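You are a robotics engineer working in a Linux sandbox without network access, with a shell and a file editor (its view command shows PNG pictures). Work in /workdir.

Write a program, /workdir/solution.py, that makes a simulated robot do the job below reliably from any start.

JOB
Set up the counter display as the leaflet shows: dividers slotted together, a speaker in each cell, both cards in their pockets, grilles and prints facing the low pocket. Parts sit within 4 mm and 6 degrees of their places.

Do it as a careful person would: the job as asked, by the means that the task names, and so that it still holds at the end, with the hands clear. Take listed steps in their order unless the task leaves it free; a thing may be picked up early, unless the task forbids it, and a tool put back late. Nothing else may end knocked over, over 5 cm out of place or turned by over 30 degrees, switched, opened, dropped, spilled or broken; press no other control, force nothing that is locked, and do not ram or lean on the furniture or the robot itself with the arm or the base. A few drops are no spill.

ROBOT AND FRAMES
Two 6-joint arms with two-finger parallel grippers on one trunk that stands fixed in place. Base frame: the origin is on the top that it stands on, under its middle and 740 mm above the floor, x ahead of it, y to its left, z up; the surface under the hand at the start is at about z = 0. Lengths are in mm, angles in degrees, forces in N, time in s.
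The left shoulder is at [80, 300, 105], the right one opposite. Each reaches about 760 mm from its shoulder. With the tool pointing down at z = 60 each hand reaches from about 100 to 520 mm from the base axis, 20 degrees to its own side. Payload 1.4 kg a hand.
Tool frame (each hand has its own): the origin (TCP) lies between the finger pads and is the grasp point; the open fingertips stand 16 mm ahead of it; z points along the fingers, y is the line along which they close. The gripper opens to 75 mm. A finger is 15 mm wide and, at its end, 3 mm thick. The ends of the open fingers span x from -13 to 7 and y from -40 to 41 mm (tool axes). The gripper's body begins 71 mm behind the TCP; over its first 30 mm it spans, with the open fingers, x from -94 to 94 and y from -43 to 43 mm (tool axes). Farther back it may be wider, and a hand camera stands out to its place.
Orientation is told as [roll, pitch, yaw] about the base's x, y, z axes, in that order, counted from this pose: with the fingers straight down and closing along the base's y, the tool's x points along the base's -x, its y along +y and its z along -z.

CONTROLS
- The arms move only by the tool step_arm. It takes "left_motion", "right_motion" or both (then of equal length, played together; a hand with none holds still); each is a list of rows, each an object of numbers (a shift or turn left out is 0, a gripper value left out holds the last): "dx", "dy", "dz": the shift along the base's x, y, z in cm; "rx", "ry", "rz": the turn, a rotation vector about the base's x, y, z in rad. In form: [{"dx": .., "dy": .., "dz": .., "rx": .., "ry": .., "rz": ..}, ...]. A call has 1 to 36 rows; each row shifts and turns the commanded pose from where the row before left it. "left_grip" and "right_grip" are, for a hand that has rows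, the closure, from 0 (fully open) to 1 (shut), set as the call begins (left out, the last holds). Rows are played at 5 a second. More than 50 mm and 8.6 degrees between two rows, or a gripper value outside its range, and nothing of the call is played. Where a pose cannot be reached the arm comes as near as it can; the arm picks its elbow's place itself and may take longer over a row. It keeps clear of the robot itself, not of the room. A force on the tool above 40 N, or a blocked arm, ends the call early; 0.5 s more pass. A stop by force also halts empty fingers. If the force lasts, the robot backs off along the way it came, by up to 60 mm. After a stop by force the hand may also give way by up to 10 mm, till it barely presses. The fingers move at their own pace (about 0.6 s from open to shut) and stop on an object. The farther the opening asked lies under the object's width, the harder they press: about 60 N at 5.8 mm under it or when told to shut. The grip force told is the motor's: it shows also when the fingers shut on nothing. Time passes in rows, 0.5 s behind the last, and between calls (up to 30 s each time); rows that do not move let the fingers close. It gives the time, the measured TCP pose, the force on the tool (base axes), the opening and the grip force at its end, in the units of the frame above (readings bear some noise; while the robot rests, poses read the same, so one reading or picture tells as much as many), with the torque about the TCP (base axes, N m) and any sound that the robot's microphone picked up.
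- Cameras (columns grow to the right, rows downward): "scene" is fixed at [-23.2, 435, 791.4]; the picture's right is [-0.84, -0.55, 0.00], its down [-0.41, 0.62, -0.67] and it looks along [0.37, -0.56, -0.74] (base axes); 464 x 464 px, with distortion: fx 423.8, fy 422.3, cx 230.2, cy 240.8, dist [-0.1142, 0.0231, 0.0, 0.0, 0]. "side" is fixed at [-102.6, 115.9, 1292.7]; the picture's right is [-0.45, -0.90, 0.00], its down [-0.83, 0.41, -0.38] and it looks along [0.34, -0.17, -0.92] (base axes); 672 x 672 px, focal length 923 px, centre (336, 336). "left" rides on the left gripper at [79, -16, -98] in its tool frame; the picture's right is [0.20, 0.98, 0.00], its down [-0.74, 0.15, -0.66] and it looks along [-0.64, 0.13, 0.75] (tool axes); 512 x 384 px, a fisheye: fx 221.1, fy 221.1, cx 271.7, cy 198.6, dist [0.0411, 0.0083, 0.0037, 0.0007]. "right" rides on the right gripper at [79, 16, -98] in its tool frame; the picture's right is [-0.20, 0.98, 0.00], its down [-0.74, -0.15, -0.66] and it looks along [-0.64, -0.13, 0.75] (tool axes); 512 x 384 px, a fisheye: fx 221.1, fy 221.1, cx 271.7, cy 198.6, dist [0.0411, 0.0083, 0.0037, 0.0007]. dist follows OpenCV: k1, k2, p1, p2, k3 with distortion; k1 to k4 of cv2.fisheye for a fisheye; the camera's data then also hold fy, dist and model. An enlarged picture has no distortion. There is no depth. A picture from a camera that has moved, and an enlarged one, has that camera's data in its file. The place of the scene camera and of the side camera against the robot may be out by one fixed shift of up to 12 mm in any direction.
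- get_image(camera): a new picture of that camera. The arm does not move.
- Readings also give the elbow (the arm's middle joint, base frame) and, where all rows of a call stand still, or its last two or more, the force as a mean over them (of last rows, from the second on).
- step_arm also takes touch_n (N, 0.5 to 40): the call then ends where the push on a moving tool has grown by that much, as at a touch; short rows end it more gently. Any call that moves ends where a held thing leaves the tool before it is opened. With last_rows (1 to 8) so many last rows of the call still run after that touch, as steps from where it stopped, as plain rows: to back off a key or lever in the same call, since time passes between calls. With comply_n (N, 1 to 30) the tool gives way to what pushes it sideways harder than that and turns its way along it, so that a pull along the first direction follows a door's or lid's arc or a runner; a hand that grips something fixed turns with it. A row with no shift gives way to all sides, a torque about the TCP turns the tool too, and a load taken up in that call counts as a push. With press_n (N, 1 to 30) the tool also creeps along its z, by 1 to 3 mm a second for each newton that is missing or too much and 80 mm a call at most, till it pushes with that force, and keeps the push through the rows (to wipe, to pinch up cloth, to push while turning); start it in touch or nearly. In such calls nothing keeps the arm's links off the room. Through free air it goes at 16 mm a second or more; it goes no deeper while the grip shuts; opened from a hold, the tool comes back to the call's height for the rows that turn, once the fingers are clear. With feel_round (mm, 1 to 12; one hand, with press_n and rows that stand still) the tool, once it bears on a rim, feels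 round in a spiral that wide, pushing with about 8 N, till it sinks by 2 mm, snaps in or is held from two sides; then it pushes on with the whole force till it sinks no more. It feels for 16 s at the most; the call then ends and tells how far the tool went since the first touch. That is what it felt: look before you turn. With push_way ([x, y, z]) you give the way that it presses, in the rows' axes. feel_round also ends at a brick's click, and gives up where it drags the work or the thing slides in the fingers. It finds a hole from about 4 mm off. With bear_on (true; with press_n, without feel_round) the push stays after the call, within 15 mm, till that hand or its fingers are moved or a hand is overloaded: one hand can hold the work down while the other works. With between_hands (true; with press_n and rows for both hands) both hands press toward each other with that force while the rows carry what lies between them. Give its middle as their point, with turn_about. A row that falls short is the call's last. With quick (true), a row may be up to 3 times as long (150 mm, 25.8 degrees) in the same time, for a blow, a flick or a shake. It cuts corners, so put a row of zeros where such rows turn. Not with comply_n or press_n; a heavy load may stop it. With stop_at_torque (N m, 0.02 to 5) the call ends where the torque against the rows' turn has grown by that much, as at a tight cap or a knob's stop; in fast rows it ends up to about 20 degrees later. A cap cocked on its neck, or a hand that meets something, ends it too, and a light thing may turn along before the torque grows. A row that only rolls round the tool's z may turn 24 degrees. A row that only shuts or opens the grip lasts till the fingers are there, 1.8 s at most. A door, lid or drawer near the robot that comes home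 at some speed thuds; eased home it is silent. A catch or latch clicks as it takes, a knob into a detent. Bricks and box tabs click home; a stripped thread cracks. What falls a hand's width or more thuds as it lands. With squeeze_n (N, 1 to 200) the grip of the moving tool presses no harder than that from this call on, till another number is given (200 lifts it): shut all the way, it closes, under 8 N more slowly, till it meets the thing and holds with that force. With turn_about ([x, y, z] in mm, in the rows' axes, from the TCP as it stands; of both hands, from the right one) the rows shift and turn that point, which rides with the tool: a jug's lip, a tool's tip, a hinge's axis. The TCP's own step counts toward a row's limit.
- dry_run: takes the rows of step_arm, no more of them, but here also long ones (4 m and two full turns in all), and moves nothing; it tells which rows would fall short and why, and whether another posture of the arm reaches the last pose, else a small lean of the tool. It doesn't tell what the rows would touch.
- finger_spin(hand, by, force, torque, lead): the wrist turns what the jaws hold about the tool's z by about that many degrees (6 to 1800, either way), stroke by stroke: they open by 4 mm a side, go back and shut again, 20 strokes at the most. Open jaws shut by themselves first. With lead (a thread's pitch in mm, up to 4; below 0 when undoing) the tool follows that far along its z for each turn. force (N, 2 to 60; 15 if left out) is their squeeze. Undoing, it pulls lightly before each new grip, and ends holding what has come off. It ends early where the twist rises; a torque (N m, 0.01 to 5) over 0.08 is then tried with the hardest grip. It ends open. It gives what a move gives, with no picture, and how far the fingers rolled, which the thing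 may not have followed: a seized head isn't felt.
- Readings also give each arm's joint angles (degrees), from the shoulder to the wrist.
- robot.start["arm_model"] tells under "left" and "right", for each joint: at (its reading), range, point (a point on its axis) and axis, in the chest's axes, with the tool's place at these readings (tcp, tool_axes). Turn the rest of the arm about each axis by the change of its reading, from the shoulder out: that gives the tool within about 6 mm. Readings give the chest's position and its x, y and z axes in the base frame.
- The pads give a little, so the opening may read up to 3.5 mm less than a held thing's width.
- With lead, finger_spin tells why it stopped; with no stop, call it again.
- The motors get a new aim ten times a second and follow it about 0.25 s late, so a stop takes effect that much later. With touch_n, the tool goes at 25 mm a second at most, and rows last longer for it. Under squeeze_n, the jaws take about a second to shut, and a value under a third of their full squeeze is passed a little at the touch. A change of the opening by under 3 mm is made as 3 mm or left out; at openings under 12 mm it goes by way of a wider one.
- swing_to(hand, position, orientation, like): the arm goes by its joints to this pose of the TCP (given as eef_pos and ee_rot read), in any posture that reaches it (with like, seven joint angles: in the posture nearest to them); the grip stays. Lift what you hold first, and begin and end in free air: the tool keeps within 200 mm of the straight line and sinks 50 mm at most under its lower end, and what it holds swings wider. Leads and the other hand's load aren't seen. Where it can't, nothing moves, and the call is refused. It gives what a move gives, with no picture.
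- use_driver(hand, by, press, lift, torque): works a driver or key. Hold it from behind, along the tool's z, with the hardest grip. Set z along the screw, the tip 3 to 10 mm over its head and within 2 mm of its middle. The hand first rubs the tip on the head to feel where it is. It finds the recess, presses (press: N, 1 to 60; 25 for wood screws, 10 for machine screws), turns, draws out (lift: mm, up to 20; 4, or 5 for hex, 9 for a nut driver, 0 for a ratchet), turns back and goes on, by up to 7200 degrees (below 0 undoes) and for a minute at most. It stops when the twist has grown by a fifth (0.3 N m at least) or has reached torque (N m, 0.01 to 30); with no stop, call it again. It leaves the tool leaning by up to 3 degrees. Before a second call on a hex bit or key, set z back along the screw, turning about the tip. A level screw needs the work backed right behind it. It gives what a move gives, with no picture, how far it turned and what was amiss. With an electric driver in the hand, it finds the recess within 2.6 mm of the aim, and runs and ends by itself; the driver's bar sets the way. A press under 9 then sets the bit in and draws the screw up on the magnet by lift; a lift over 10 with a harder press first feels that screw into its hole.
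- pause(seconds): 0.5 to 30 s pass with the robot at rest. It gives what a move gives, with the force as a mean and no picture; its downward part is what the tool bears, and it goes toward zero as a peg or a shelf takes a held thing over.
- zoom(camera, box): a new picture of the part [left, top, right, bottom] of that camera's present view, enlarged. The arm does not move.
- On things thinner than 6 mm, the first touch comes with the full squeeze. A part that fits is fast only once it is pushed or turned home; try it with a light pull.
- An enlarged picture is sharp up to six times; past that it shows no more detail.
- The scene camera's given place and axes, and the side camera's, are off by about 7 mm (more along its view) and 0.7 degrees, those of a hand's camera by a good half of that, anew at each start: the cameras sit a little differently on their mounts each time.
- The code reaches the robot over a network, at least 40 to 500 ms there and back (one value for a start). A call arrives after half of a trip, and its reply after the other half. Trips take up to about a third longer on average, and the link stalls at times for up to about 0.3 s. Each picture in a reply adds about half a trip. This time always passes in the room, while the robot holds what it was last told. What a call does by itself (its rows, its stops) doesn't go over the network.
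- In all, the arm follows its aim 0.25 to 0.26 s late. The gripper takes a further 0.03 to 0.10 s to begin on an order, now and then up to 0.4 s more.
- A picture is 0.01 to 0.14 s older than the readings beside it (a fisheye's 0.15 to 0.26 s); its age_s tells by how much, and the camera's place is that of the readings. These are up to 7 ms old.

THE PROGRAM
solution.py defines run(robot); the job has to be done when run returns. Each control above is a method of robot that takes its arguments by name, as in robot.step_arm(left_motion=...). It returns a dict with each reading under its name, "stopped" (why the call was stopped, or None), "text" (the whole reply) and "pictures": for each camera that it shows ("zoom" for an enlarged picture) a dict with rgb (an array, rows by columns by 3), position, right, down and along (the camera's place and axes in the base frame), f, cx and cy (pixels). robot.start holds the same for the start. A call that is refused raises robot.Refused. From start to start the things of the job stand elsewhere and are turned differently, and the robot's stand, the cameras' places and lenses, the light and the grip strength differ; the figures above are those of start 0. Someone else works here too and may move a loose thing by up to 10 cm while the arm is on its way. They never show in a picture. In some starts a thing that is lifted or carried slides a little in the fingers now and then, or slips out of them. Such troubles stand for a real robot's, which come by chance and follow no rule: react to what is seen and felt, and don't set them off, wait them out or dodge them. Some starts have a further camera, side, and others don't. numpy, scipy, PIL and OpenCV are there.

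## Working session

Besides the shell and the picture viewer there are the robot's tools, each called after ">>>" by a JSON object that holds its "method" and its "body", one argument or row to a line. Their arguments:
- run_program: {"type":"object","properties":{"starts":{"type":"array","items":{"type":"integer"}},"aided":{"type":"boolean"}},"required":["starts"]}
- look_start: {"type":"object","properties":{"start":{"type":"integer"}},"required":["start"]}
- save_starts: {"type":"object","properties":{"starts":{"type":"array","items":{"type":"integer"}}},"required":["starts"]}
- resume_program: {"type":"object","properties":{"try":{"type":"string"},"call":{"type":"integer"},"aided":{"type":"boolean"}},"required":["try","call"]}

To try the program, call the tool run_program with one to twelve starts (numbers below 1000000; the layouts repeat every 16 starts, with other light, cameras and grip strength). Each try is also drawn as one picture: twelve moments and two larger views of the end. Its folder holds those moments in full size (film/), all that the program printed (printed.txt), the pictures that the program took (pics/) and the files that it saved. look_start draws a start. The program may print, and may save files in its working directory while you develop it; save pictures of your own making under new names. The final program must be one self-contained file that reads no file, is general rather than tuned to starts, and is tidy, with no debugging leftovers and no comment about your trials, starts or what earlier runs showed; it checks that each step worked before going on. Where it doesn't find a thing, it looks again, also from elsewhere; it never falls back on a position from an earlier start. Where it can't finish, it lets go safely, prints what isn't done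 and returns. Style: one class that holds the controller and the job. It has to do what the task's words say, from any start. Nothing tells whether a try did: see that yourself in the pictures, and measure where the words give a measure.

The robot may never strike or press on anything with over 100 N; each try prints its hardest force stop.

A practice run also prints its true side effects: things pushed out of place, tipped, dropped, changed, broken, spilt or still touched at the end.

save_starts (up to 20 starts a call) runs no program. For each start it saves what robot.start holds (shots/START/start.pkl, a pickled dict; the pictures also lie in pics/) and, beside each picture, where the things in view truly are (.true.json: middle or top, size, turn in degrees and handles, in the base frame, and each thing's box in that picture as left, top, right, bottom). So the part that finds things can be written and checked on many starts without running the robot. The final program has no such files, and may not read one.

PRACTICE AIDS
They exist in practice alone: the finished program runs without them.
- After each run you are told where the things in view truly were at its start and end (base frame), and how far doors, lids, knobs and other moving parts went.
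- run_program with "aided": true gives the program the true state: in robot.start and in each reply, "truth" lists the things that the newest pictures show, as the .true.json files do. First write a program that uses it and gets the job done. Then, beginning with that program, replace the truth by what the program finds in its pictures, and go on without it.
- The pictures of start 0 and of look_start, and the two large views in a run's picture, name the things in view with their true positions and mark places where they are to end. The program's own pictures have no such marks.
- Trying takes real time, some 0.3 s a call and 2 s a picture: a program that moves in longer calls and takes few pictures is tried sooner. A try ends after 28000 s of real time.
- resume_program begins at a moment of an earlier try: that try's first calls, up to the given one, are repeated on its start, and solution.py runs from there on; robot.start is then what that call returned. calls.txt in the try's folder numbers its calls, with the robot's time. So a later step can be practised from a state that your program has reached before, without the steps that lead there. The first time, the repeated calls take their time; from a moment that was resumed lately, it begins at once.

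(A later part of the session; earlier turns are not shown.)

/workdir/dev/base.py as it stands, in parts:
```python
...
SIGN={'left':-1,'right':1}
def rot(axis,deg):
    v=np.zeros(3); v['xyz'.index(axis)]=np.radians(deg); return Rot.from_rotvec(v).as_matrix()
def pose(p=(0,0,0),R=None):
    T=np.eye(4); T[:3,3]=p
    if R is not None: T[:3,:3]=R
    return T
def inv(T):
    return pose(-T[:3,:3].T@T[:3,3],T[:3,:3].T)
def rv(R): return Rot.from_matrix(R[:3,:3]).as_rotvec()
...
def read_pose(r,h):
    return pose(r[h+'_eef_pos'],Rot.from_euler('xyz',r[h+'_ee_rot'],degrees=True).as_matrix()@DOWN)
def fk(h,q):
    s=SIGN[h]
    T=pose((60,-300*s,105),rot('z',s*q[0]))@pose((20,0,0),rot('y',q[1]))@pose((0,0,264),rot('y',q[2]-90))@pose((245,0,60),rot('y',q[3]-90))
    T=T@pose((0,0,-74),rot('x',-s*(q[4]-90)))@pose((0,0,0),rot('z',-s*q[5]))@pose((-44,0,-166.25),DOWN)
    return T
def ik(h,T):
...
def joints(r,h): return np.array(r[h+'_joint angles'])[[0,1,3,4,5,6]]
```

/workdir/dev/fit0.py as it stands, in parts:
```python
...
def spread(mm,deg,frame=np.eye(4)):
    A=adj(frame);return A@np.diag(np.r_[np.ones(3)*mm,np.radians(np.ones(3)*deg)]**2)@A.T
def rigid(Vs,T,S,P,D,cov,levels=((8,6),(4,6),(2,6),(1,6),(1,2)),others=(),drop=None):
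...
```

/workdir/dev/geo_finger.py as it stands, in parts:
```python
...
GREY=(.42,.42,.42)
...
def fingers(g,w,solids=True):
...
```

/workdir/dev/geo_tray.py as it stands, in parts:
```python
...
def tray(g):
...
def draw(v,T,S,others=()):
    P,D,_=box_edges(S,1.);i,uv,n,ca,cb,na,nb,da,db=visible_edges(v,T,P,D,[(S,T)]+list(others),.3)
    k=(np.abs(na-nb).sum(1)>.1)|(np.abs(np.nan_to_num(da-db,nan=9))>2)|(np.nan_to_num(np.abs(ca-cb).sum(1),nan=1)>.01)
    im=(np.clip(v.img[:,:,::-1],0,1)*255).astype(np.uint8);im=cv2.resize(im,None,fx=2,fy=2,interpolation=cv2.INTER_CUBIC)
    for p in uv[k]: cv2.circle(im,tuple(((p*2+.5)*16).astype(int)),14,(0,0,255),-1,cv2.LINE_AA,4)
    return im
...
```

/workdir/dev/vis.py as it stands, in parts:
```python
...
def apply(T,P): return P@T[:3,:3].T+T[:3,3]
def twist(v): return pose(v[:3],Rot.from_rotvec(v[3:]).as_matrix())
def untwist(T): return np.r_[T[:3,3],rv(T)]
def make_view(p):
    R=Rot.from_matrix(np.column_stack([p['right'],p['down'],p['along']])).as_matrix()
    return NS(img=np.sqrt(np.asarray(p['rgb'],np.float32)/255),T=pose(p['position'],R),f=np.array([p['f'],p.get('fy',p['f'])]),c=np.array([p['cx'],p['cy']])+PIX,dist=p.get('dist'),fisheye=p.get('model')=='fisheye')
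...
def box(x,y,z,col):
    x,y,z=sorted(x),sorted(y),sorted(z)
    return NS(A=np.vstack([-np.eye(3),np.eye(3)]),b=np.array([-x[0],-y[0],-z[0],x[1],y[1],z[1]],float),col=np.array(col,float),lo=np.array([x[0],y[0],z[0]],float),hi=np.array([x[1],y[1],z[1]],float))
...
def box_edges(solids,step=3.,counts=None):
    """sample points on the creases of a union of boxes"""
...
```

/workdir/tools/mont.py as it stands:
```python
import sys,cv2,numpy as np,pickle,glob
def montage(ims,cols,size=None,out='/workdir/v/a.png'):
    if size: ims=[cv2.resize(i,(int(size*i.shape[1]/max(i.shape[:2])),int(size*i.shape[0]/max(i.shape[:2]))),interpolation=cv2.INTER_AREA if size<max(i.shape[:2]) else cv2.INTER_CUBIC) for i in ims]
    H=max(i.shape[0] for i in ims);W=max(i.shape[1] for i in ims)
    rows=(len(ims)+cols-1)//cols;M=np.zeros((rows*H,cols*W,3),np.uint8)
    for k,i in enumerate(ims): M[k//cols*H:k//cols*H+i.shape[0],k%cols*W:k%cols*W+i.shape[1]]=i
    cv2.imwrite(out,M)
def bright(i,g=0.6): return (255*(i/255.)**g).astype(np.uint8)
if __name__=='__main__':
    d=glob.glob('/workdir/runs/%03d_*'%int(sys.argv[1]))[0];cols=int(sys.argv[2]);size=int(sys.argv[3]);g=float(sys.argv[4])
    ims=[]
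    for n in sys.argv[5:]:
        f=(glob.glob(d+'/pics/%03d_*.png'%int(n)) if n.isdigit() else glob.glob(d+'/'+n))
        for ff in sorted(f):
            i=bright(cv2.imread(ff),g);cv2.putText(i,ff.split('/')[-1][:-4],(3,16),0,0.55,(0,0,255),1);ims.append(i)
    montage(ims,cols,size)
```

View /workdir/v/a.png

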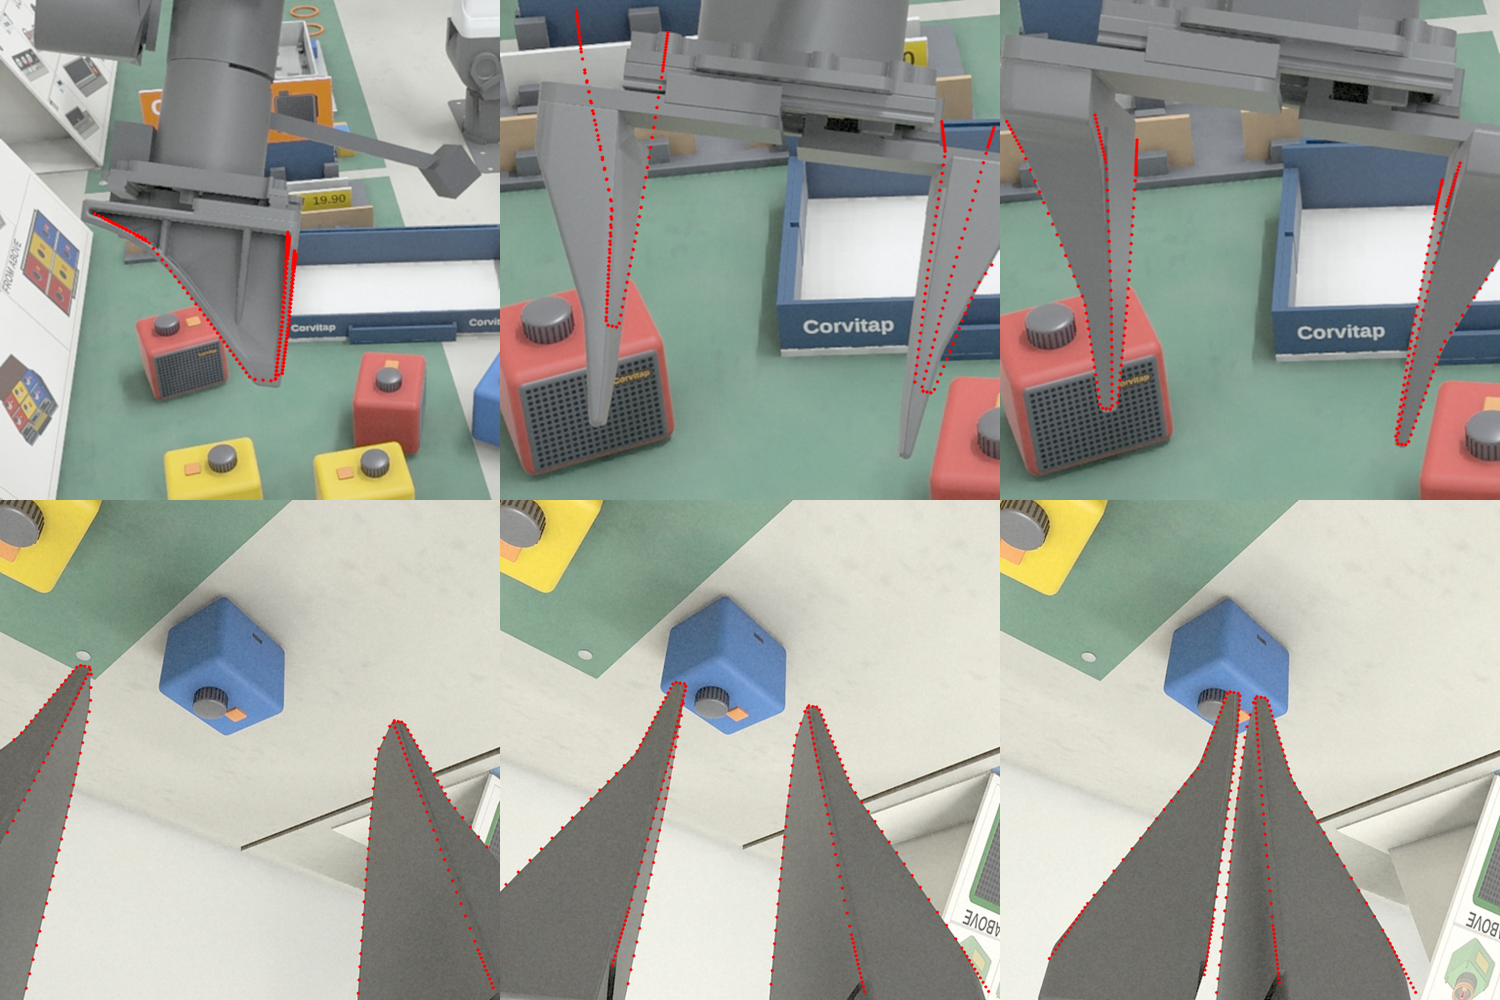

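```bash
cd /workdir; sed -i "s/^F=dict(zt.*/F=dict(zt=16,xf0=7,xb0=-4.7,t0=3,z1=-11.9,xf1=7.9,xb1=-28.7,t1=7.6,z2=-45.6,xf2=7.5,xb2=-57.9,t2=22.3,z3=-56,xb3=-83.2,t3=25.7,i1=.9,i2=2.9,i3=3.8,y0=0)/" dev/geo_finger.py
sed -i 's/^G=dict(xo.*/G=dict(xo=113.5,yo=61.1,yi=58.1,hf=4,hfr=30,rpo=104.7,rpi=101.8,ry1=65.25,ry2=68.25,rz0=4,rh=42,fpo=49.5,fpi=46.8,fy1=65.25,fy2=68.25,fz0=4,fh=18,xw=110.6,xi=106.15,gw=2.1,hs=30,hl=30)/' dev/geo_tray.py
cat > dev/an1.py <<'E'
exec(open('/workdir/dev/geo_finger.py').read().split("if __name__")[0])
import os
for h in SIGN:
    A=[]
    for s in list(range(32)):
        d=pickle.load(open(f'/workdir/shots/{s}/start.pkl','rb'));v=make_view(d['pictures'][h]);T=inv(v.T)@read_pose(d,h)
        S,P,D=fingers(F,d[h+'_grip_width']);T2,r,M=rigid([v],T,S,P,D,spread(4,.3,inv(T)),levels=((2,6),(1,6),(1,3)))
        A.append(np.r_[inv(T)[:3,3],inv(T2)[:3,3],np.degrees(rv(inv(T)[:3,:3]@T2[:3,:3])),np.median(abs(r))])
        if s==0: R0=T
        A[-1]=np.r_[A[-1],np.degrees(rv(inv(T)@R0))]
    A=np.array(A);print(h,'median',np.median(A,0),'\n mad',1.5*np.median(abs(A-np.median(A,0)),0),'\ndiff',np.median(A[:,3:6]-A[:,:3],0),np.std(A[:,3:6]-A[:,:3],0));print(A[:5,:6])
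E
python3 dev/an1.py 2>&1 | grep -v Warn
cat > dev/an2.py <<'E'
exec(open('/workdir/dev/geo_finger.py').read().split("if __name__")[0])
st,log=pickle.load(open('/workdir/runs/006_start3/log.pkl','rb'))
W=pose((228,28,0),rot('z',173));S=tray(G);P,D,_=box_edges(S,2.)
out=[];ims=[]
for tag,r,cmd,p in log:
    if 'left_eef_pos' in r: last=r
    if tag.startswith('zoom') and tag.endswith(' tray'):
        h=tag.split()[1];v=make_view(p['zoom']);Tr=read_pose(last,h);X=inv(v.T)@Tr
        Fs=fingers(F,75)[0]+[box((-95,10),(-66,66),(-90,-56),GREY)]
        for f in Fs: f.col=-np.ones(3)
        T0=inv(v.T)@W;T,res,M=rigid([v],T0,S,P,D,spread(12,2.5,inv(W)@Tr),others=[(Fs,X)],levels=((16,6),(8,6),(4,6),(2,6),(1,6),(1,2)))
        C=W@inv(T);out.append((h,joints(last,h),ik(h,cmd[h]),Tr,v.T,C,np.median(abs(res)),len(res),last));ims.append(draw(v,T,S))
        E=C@X;print(h[0],joints(last,h).round(0),len(res),'%.2f'%np.median(abs(res)),E[:3,3]-Tr[:3,3],np.degrees(rv(E[:3,:3]@Tr[:3,:3].T)))
pickle.dump(out,open('/workdir/v/arm3.pkl','wb'));montage(ims,8,250)
E
time python3 dev/an2.py 2>&1 | grep -v Warn | sed 's/  */ /g'
```

```text
Traceback (most recent call last):
  File "/workdir/dev/an1.py", line 1, in <module>
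    exec(open('/workdir/dev/geo_finger.py').read().split("if __name__")[0])
    ~~~~^^^^^^^^^^^^^^^^^^^^^^^^^^^^^^^^^^^^^^^^^^^^^^^^^^^^^^^^^^^^^^^^^^^
  File "<string>", line 1
    src=open('/workdir/dev/geo_tray.py').read().split("
                                                      ^
SyntaxError: unterminated string literal (detected at line 1)
Traceback (most recent call last):
 File "/workdir/dev/an2.py", line 1, in <module>
 exec(open('/workdir/dev/geo_finger.py').read().split("if __name__")[0])
 ~~~~^^^^^^^^^^^^^^^^^^^^^^^^^^^^^^^^^^^^^^^^^^^^^^^^^^^^^^^^^^^^^^^^^^^
 File "<string>", line 1
 src=open('/workdir/dev/geo_tray.py').read().split("
 ^
SyntaxError: unterminated string literal (detected at line 1)
real	0m0.035s
user	0m0.026s
sys	0m0.011s
```

```bash
cd /workdir; sed -i '1s/.split("if __name__")\[0\]/.rsplit("if __name__",1)[0]/' dev/an1.py dev/an2.py; python3 dev/an1.py 2>&1 | grep -v Warn;  time python3 dev/an2.py 2>&1 | grep -v Warn | sed 's/  */ /g'
```

```text
left median [ 78.3  -16.82 -98.29  80.3  -16.22 -96.31  -0.01   0.06   0.07   0.22  -0.08   0.03   0.03] 
 mad [1.52 1.12 0.24 2.38 2.28 4.49 0.18 0.16 0.2  0.03 0.07 0.06 0.05] 
diff [ 1.27 -0.05  2.02] [3.06 2.62 4.49]
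[[ 79.06 -17.79 -98.35  81.03 -16.18 -96.71]
 [ 78.62 -14.78 -98.04  86.74 -15.9  -95.4 ]
 [ 80.51 -16.89 -98.46  82.55 -17.47 -93.  ]
 [ 77.24 -17.19 -98.38  84.37 -14.45 -94.05]
 [ 80.21 -16.21 -98.14  78.71 -12.61 -98.57]]
right median [ 78.63  16.38 -98.01  81.03  17.07 -97.01  -0.04  -0.09  -0.13   0.36  -0.03  -0.03   0.03] 
 mad [0.49 0.4  0.16 2.7  2.51 5.04 0.23 0.24 0.28 0.06 0.07 0.06 0.05] 
diff [2.59 0.72 1.03] [2.78 2.72 3.7 ]
[[  78.28   16.65  -98.11   85.6    15.48 -102.9 ]
 [  78.68   15.92  -98.36   78.85   17.41  -97.93]
 [  77.92   16.11  -98.14   77.29   18.05  -90.47]
 [  78.78   16.61  -97.91   82.67   12.71  -92.12]
 [  78.53   16.12  -98.13   77.23   16.57  -92.19]]
l [55. 4. 99. 49. 78. -2.] 948 0.15 [ 1.88 15.92 -13.88] [3.65 1.93 0.31]
l [55. 9. 88. 81. 96. 66.] 1255 0.41 [-13.71 11.33 -1.44] [2.26 0.69 0.13]
l [ 58. 6. 96. 65. 72. -38.] 1592 0.19 [ 5.25 17.25 -10.5 ] [3.97 1.33 0.38]
l [ 68. 10. 79. 84. 93. -57.] 1665 0.55 [ 2.99 13.95 0.44] [ 4.97 -0.26 1.16]
l [ 62. 2. 92. 75. 70. -72.] 1440 0.22 [ 6.59 14.04 -11.12] [3.98 0.87 0.1 ]
l [ 74. 18. 81. 76. 101. -55.] 1284 0.14 [11.4 16.7 -7.06] [3.86 0.3 0.56]
l [ 70. 3. 97. 63. 84. -50.] 1669 0.22 [ 8.24 16.59 -11.56] [4.16 0.42 0.17]
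l [ 63. 7. 98. 73. 115. 75.] 1021 0.39 [-8.79 13.2 -5.56] [2.32 1.05 0.05]
l [55. 19. 80. 81. 86. 37.] 1212 0.15 [-2.33 14.09 -5.42] [3.02 1.46 0.29]
l [ 63. 17. 82. 84. 75. -84.] 1237 0.21 [ 9.7 14.55 -9. ] [3.63 0.45 0.42]
l [ 58. 18. 85. 84. 106. 80.] 1019 0.14 [-2.54 11.48 -6.35] [2.07 1.45 0.29]
l [ 52. 6. 89. 78. 92. 100.] 1791 0.38 [-8.22 11.55 2.18] [-0.85 2.12 0.05]
l [48. 22. 76. 84. 84. 32.] 1219 0.29 [ 2.54 12.74 -3.25] [2.46 4.02 0.55]
l [ 63. 4. 99. 58. 105. 21.] 1156 0.18 [ 1.27 17.76 -11.22] [3.39 1.57 0.44]
l [52. 9. 98. 58. 85. 33.] 1108 0.23 [-4.46 15.03 -9.37] [2.84 1.79 0.15]
l [55. 9. 98. 52. 83. -3.] 1369 0.27 [ 3.99 21.35 -9.95] [ 2.62 3.12 -0.75]
r [ 73. 20. 70. 83. 84. -88.] 943 0.24 [-5.07 29.32 5. ] [ 4.07 -2.04 5.44]
r [ 62. 21. 66. 78. 82. -25.] 1063 0.16 [-2.45 22.52 -2.49] [ 3.28 -3.76 5.68]
r [ 66. 11. 92. 60. 114. 66.] 1044 0.23 [-11.33 15.16 -1.33] [ 0.69 -2.44 4.86]
r [ 70. 29. 66. 72. 91. -44.] 547 0.16 [-3.25 24.57 -1.85] [ 3.07 -2.6 5.42]
r [ 67. 25. 70. 77. 113. 38.] 903 0.18 [-4.85 12.14 -1.27] [2.33 0.3 6.35]
r [ 62. 20. 82. 78. 71. -77.] 1030 0.15 [-5.35 28.34 -4.26] [ 4.72 -3.11 5.61]
r [52. 11. 80. 84. 88. 94.] 1428 0.26 [-6.92 15.75 1.03] [ 3.14 -1.49 6. ]
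r [ 65. 20. 84. 82. 69. -96.] 771 0.57 [-12.82 29.02 -4.03] [ 5.56 -5.36 4.89]
r [52. 35. 66. 80. 80. 39.] 996 0.42 [-9.1 9.09 -4.3 ] [ 5.03 -3.8 5.64]
r [ 62. 20. 86. 62. 104. 18.] 834 0.14 [-5.14 15.32 -1.9 ] [ 1.34 -2.51 5.23]
r [53. 26. 76. 74. 96. 55.] 882 0.22 [-9.49 12.71 -5.1 ] [ 2.47 -3. 5.86]
r [ 81. 24. 78. 74. 103. -51.] 1035 0.19 [-8.27 26.75 -3.43] [ 2.37 -0.64 5.38]
r [53. 27. 74. 82. 97. 74.] 1105 0.30 [-9.09 13.51 -4.2 ] [ 2.89 -1.17 6.12]
r [ 62. 12. 96. 62. 75. -88.] 1010 0.15 [-4.13 27.9 1.69] [ 3.99 -3.76 5.24]
r [ 73. 22. 66. 74. 99. -16.] 733 0.21 [-1.54 19.27 2.18] [ 2.98 -1.59 5.81]
r [ 62. 15. 74. 71. 88. -34.] 961 0.14 [-2.66 23. 1.45] [ 2.47 -3.87 5.47]
real	0m10.229s
user	0m9.993s
sys	0m0.300s
```

```bash
cd /workdir; cat > dev/an3.py <<'E'
exec(open('/workdir/dev/base.py').read());exec(open('/workdir/dev/vis.py').read())
from scipy.optimize import least_squares
out=pickle.load(open('/workdir/v/arm3.pkl','rb'))
def frames(h,q):
    s=SIGN[h];T=[pose((60,-300*s,105),rot('z',s*q[0]))];T.append(T[-1]@pose((20,0,0),rot('y',q[1])));T.append(T[-1]@pose((0,0,264),rot('y',q[2]-90)));T.append(T[-1]@pose((245,0,60),rot('y',q[3]-90)))
    T.append(T[-1]@pose((0,0,-74),rot('x',-s*(q[4]-90))));T.append(T[-1]@pose((0,0,0),rot('z',-s*q[5])))
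    ax=[T[0][:3,2]*s,T[1][:3,1],T[2][:3,1],T[3][:3,1],-s*T[4][:3,0],-s*T[5][:3,2]];return T,ax
def grav(h,q):
    T,ax=frames(h,q);m=[0,1.2,1.0,.45,.4,.6];c=[(0,0,0),(0,0,130),(130,0,50),(10,0,-55),(0,0,-30),(0,0,-80)]
    return np.array([sum(ax[i]@np.cross(apply(T[j],np.array(c[j]))-T[i][:3,3],[0,0,-9.8e-3*m[j]]) for j in range(i,6)) for i in range(6)])
for h in SIGN:
    O=[o for o in out if o[0]==h and o[6]<.33]
    for mode in range(4):
        def res(x):
            R=[]
            for _,q,qc,Tr,Cr,C,*_ in O:
                q=ik(h,inv(inv(Tr)@Cr@np.eye(4)@inv(Cr))@np.eye(4)) if 0 else ik(h,Tr)
                dq=x[:6]+(mode>0)*x[18:24]*grav(h,q)+(mode>1)*x[24:30]*np.tanh((qc-q)/.15)+(mode>2)*x[30:36]*np.tanh(grav(h,q)/.03)
                Cm=twist(x[12:18]*[1,1,1,.01745,.01745,.01745])@fk(h,q+dq)@inv(Tr)@Cr@twist(x[6:12]*[1,1,1,.01745,.01745,.01745])
                X=inv(Cr)@Tr;e=untwist(inv(Cm@X)@C@X);R.append(e*[1,1,1,57.3*3,57.3*3,57.3*3])
            return np.r_[np.ravel(R),x*np.r_[[.1]*6,[.3]*3,[2]*3,[1,1,3,10,10,2],[.3]*6,[.5]*12]]
        o=least_squares(res,np.zeros(36),loss='soft_l1');e=o.fun[:-36].reshape(-1,6)/[1,1,1,3,3,3]
        print(h,mode,len(O),'rms',e.std(0),'\n  off',o.x[:6],'he',o.x[6:12],'base',o.x[12:18],'\n  comp',o.x[18:24],'bl',o.x[24:30],'gbl',o.x[30:])
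E
python3 dev/an3.py | sed 's/  */ /g'
```

```text
left 0 12 rms [1.66 1.45 1.16 0.54 0.49 0.23] 
 off [-1.58 0.29 1.55 1.39 0.56 -0.62] he [ 1.94 -1.92 -3.3 0.72 -0.2 -0.28] base [ 0.35 0.05 0.01 0.03 -0.05 -0.72] 
 comp [0. 0. 0. 0. 0. 0.] bl [0. 0. 0. 0. 0. 0.] gbl [0. 0. 0. 0. 0. 0.]
left 1 12 rms [1.7 1.4 1.08 0.53 0.55 0.24] 
 off [-1.47 1.63 1.8 1.64 0.58 -0.83] he [ 1.89 -3.18 -2.3 0.64 -0.23 -0.32] base [ 0.31 0.22 0. 0.02 -0.04 -0.42] 
 comp [-0. -0.16 -0.19 0.7 0.28 0. ] bl [0. 0. 0. 0. 0. 0.] gbl [0. 0. 0. 0. 0. 0.]
left 2 12 rms [1.6 1.09 1.09 0.54 0.54 0.27] 
 off [-1.48 0.99 1.88 1.47 0.56 -0.68] he [ 1.88 -2.35 -2.48 0.66 -0.21 -0.29] base [ 0.37 0.24 0. 0.02 -0.04 -0.6 ] 
 comp [ 0. -0.09 -0.13 0.55 -0.61 0. ] bl [-0.17 -0.06 -0.02 -0.03 -0.16 -0.01] gbl [0. 0. 0. 0. 0. 0.]
left 3 12 rms [1.57 1.13 1.1 0.51 0.54 0.26] 
 off [-1.48 0.8 1.83 1.45 0.55 -0.66] he [ 1.93 -2.14 -2.55 0.64 -0.19 -0.28] base [ 0.36 0.2 0.01 0.02 -0.03 -0.61] 
 comp [ 0. -0.07 -0.12 0.18 -0.2 -0. ] bl [-0.17 -0.05 0.02 -0.02 -0.67 -0.02] gbl [ 0. 0.03 0.07 0.15 -0.56 0. ]
right 0 14 rms [1.76 1.93 1.65 0.64 0.53 0.23] 
 off [ 2.97 0.77 -0.6 -4.11 -0.23 -4.73] he [-3.51 -1.17 0.55 0.32 -0.37 -0.12] base [-0.58 1.22 0.04 -0.05 -0.02 -1.69] 
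 comp [0. 0. 0. 0. 0. 0.] bl [0. 0. 0. 0. 0. 0.] gbl [0. 0. 0. 0. 0. 0.]
right 1 14 rms [1.72 1.86 1.49 0.65 0.52 0.23] 
 off [ 3.16 0.87 -6.52 -3.57 -0.16 -4.82] he [-3.46 -1.78 0.86 0.32 -0.31 -0.09] base [-0.54 0.79 0.04 -0.04 -0. -1.99] 
 comp [-0. 0.03 1.02 -0.8 -0.11 0. ] bl [0. 0. 0. 0. 0. 0.] gbl [0. 0. 0. 0. 0. 0.]
right 2 14 rms [1.75 2.16 1.01 0.63 0.48 0.11] 
 off [ 3.31 -0.04 -5.11 -3.71 -0.14 -4.77] he [-3.67 -1.4 0.5 0.2 -0.31 -0.09] base [-0.53 0.72 0.03 -0.02 0.01 -2. ] 
 comp [-0. 0.15 0.75 -0.52 -0.21 -0. ] bl [-0.24 -0.13 0.02 -0. -0.15 -0.1 ] gbl [0. 0. 0. 0. 0. 0.]
right 3 14 rms [1.63 2.18 1. 0.63 0.49 0.1 ] 
 off [ 3.3 -0.07 -4.93 -3.69 -0.13 -4.75] he [-3.6 -1.3 0.46 0.17 -0.31 -0.09] base [-0.52 0.66 0.03 -0.02 0.01 -1.96] 
 comp [-0. 0.16 0.75 -0.41 -1.39 -0. ] bl [-0.26 -0.13 0.02 -0. -0.15 -0.09] gbl [-0. -0. -0.18 -0.08 0.19 0. ]
```

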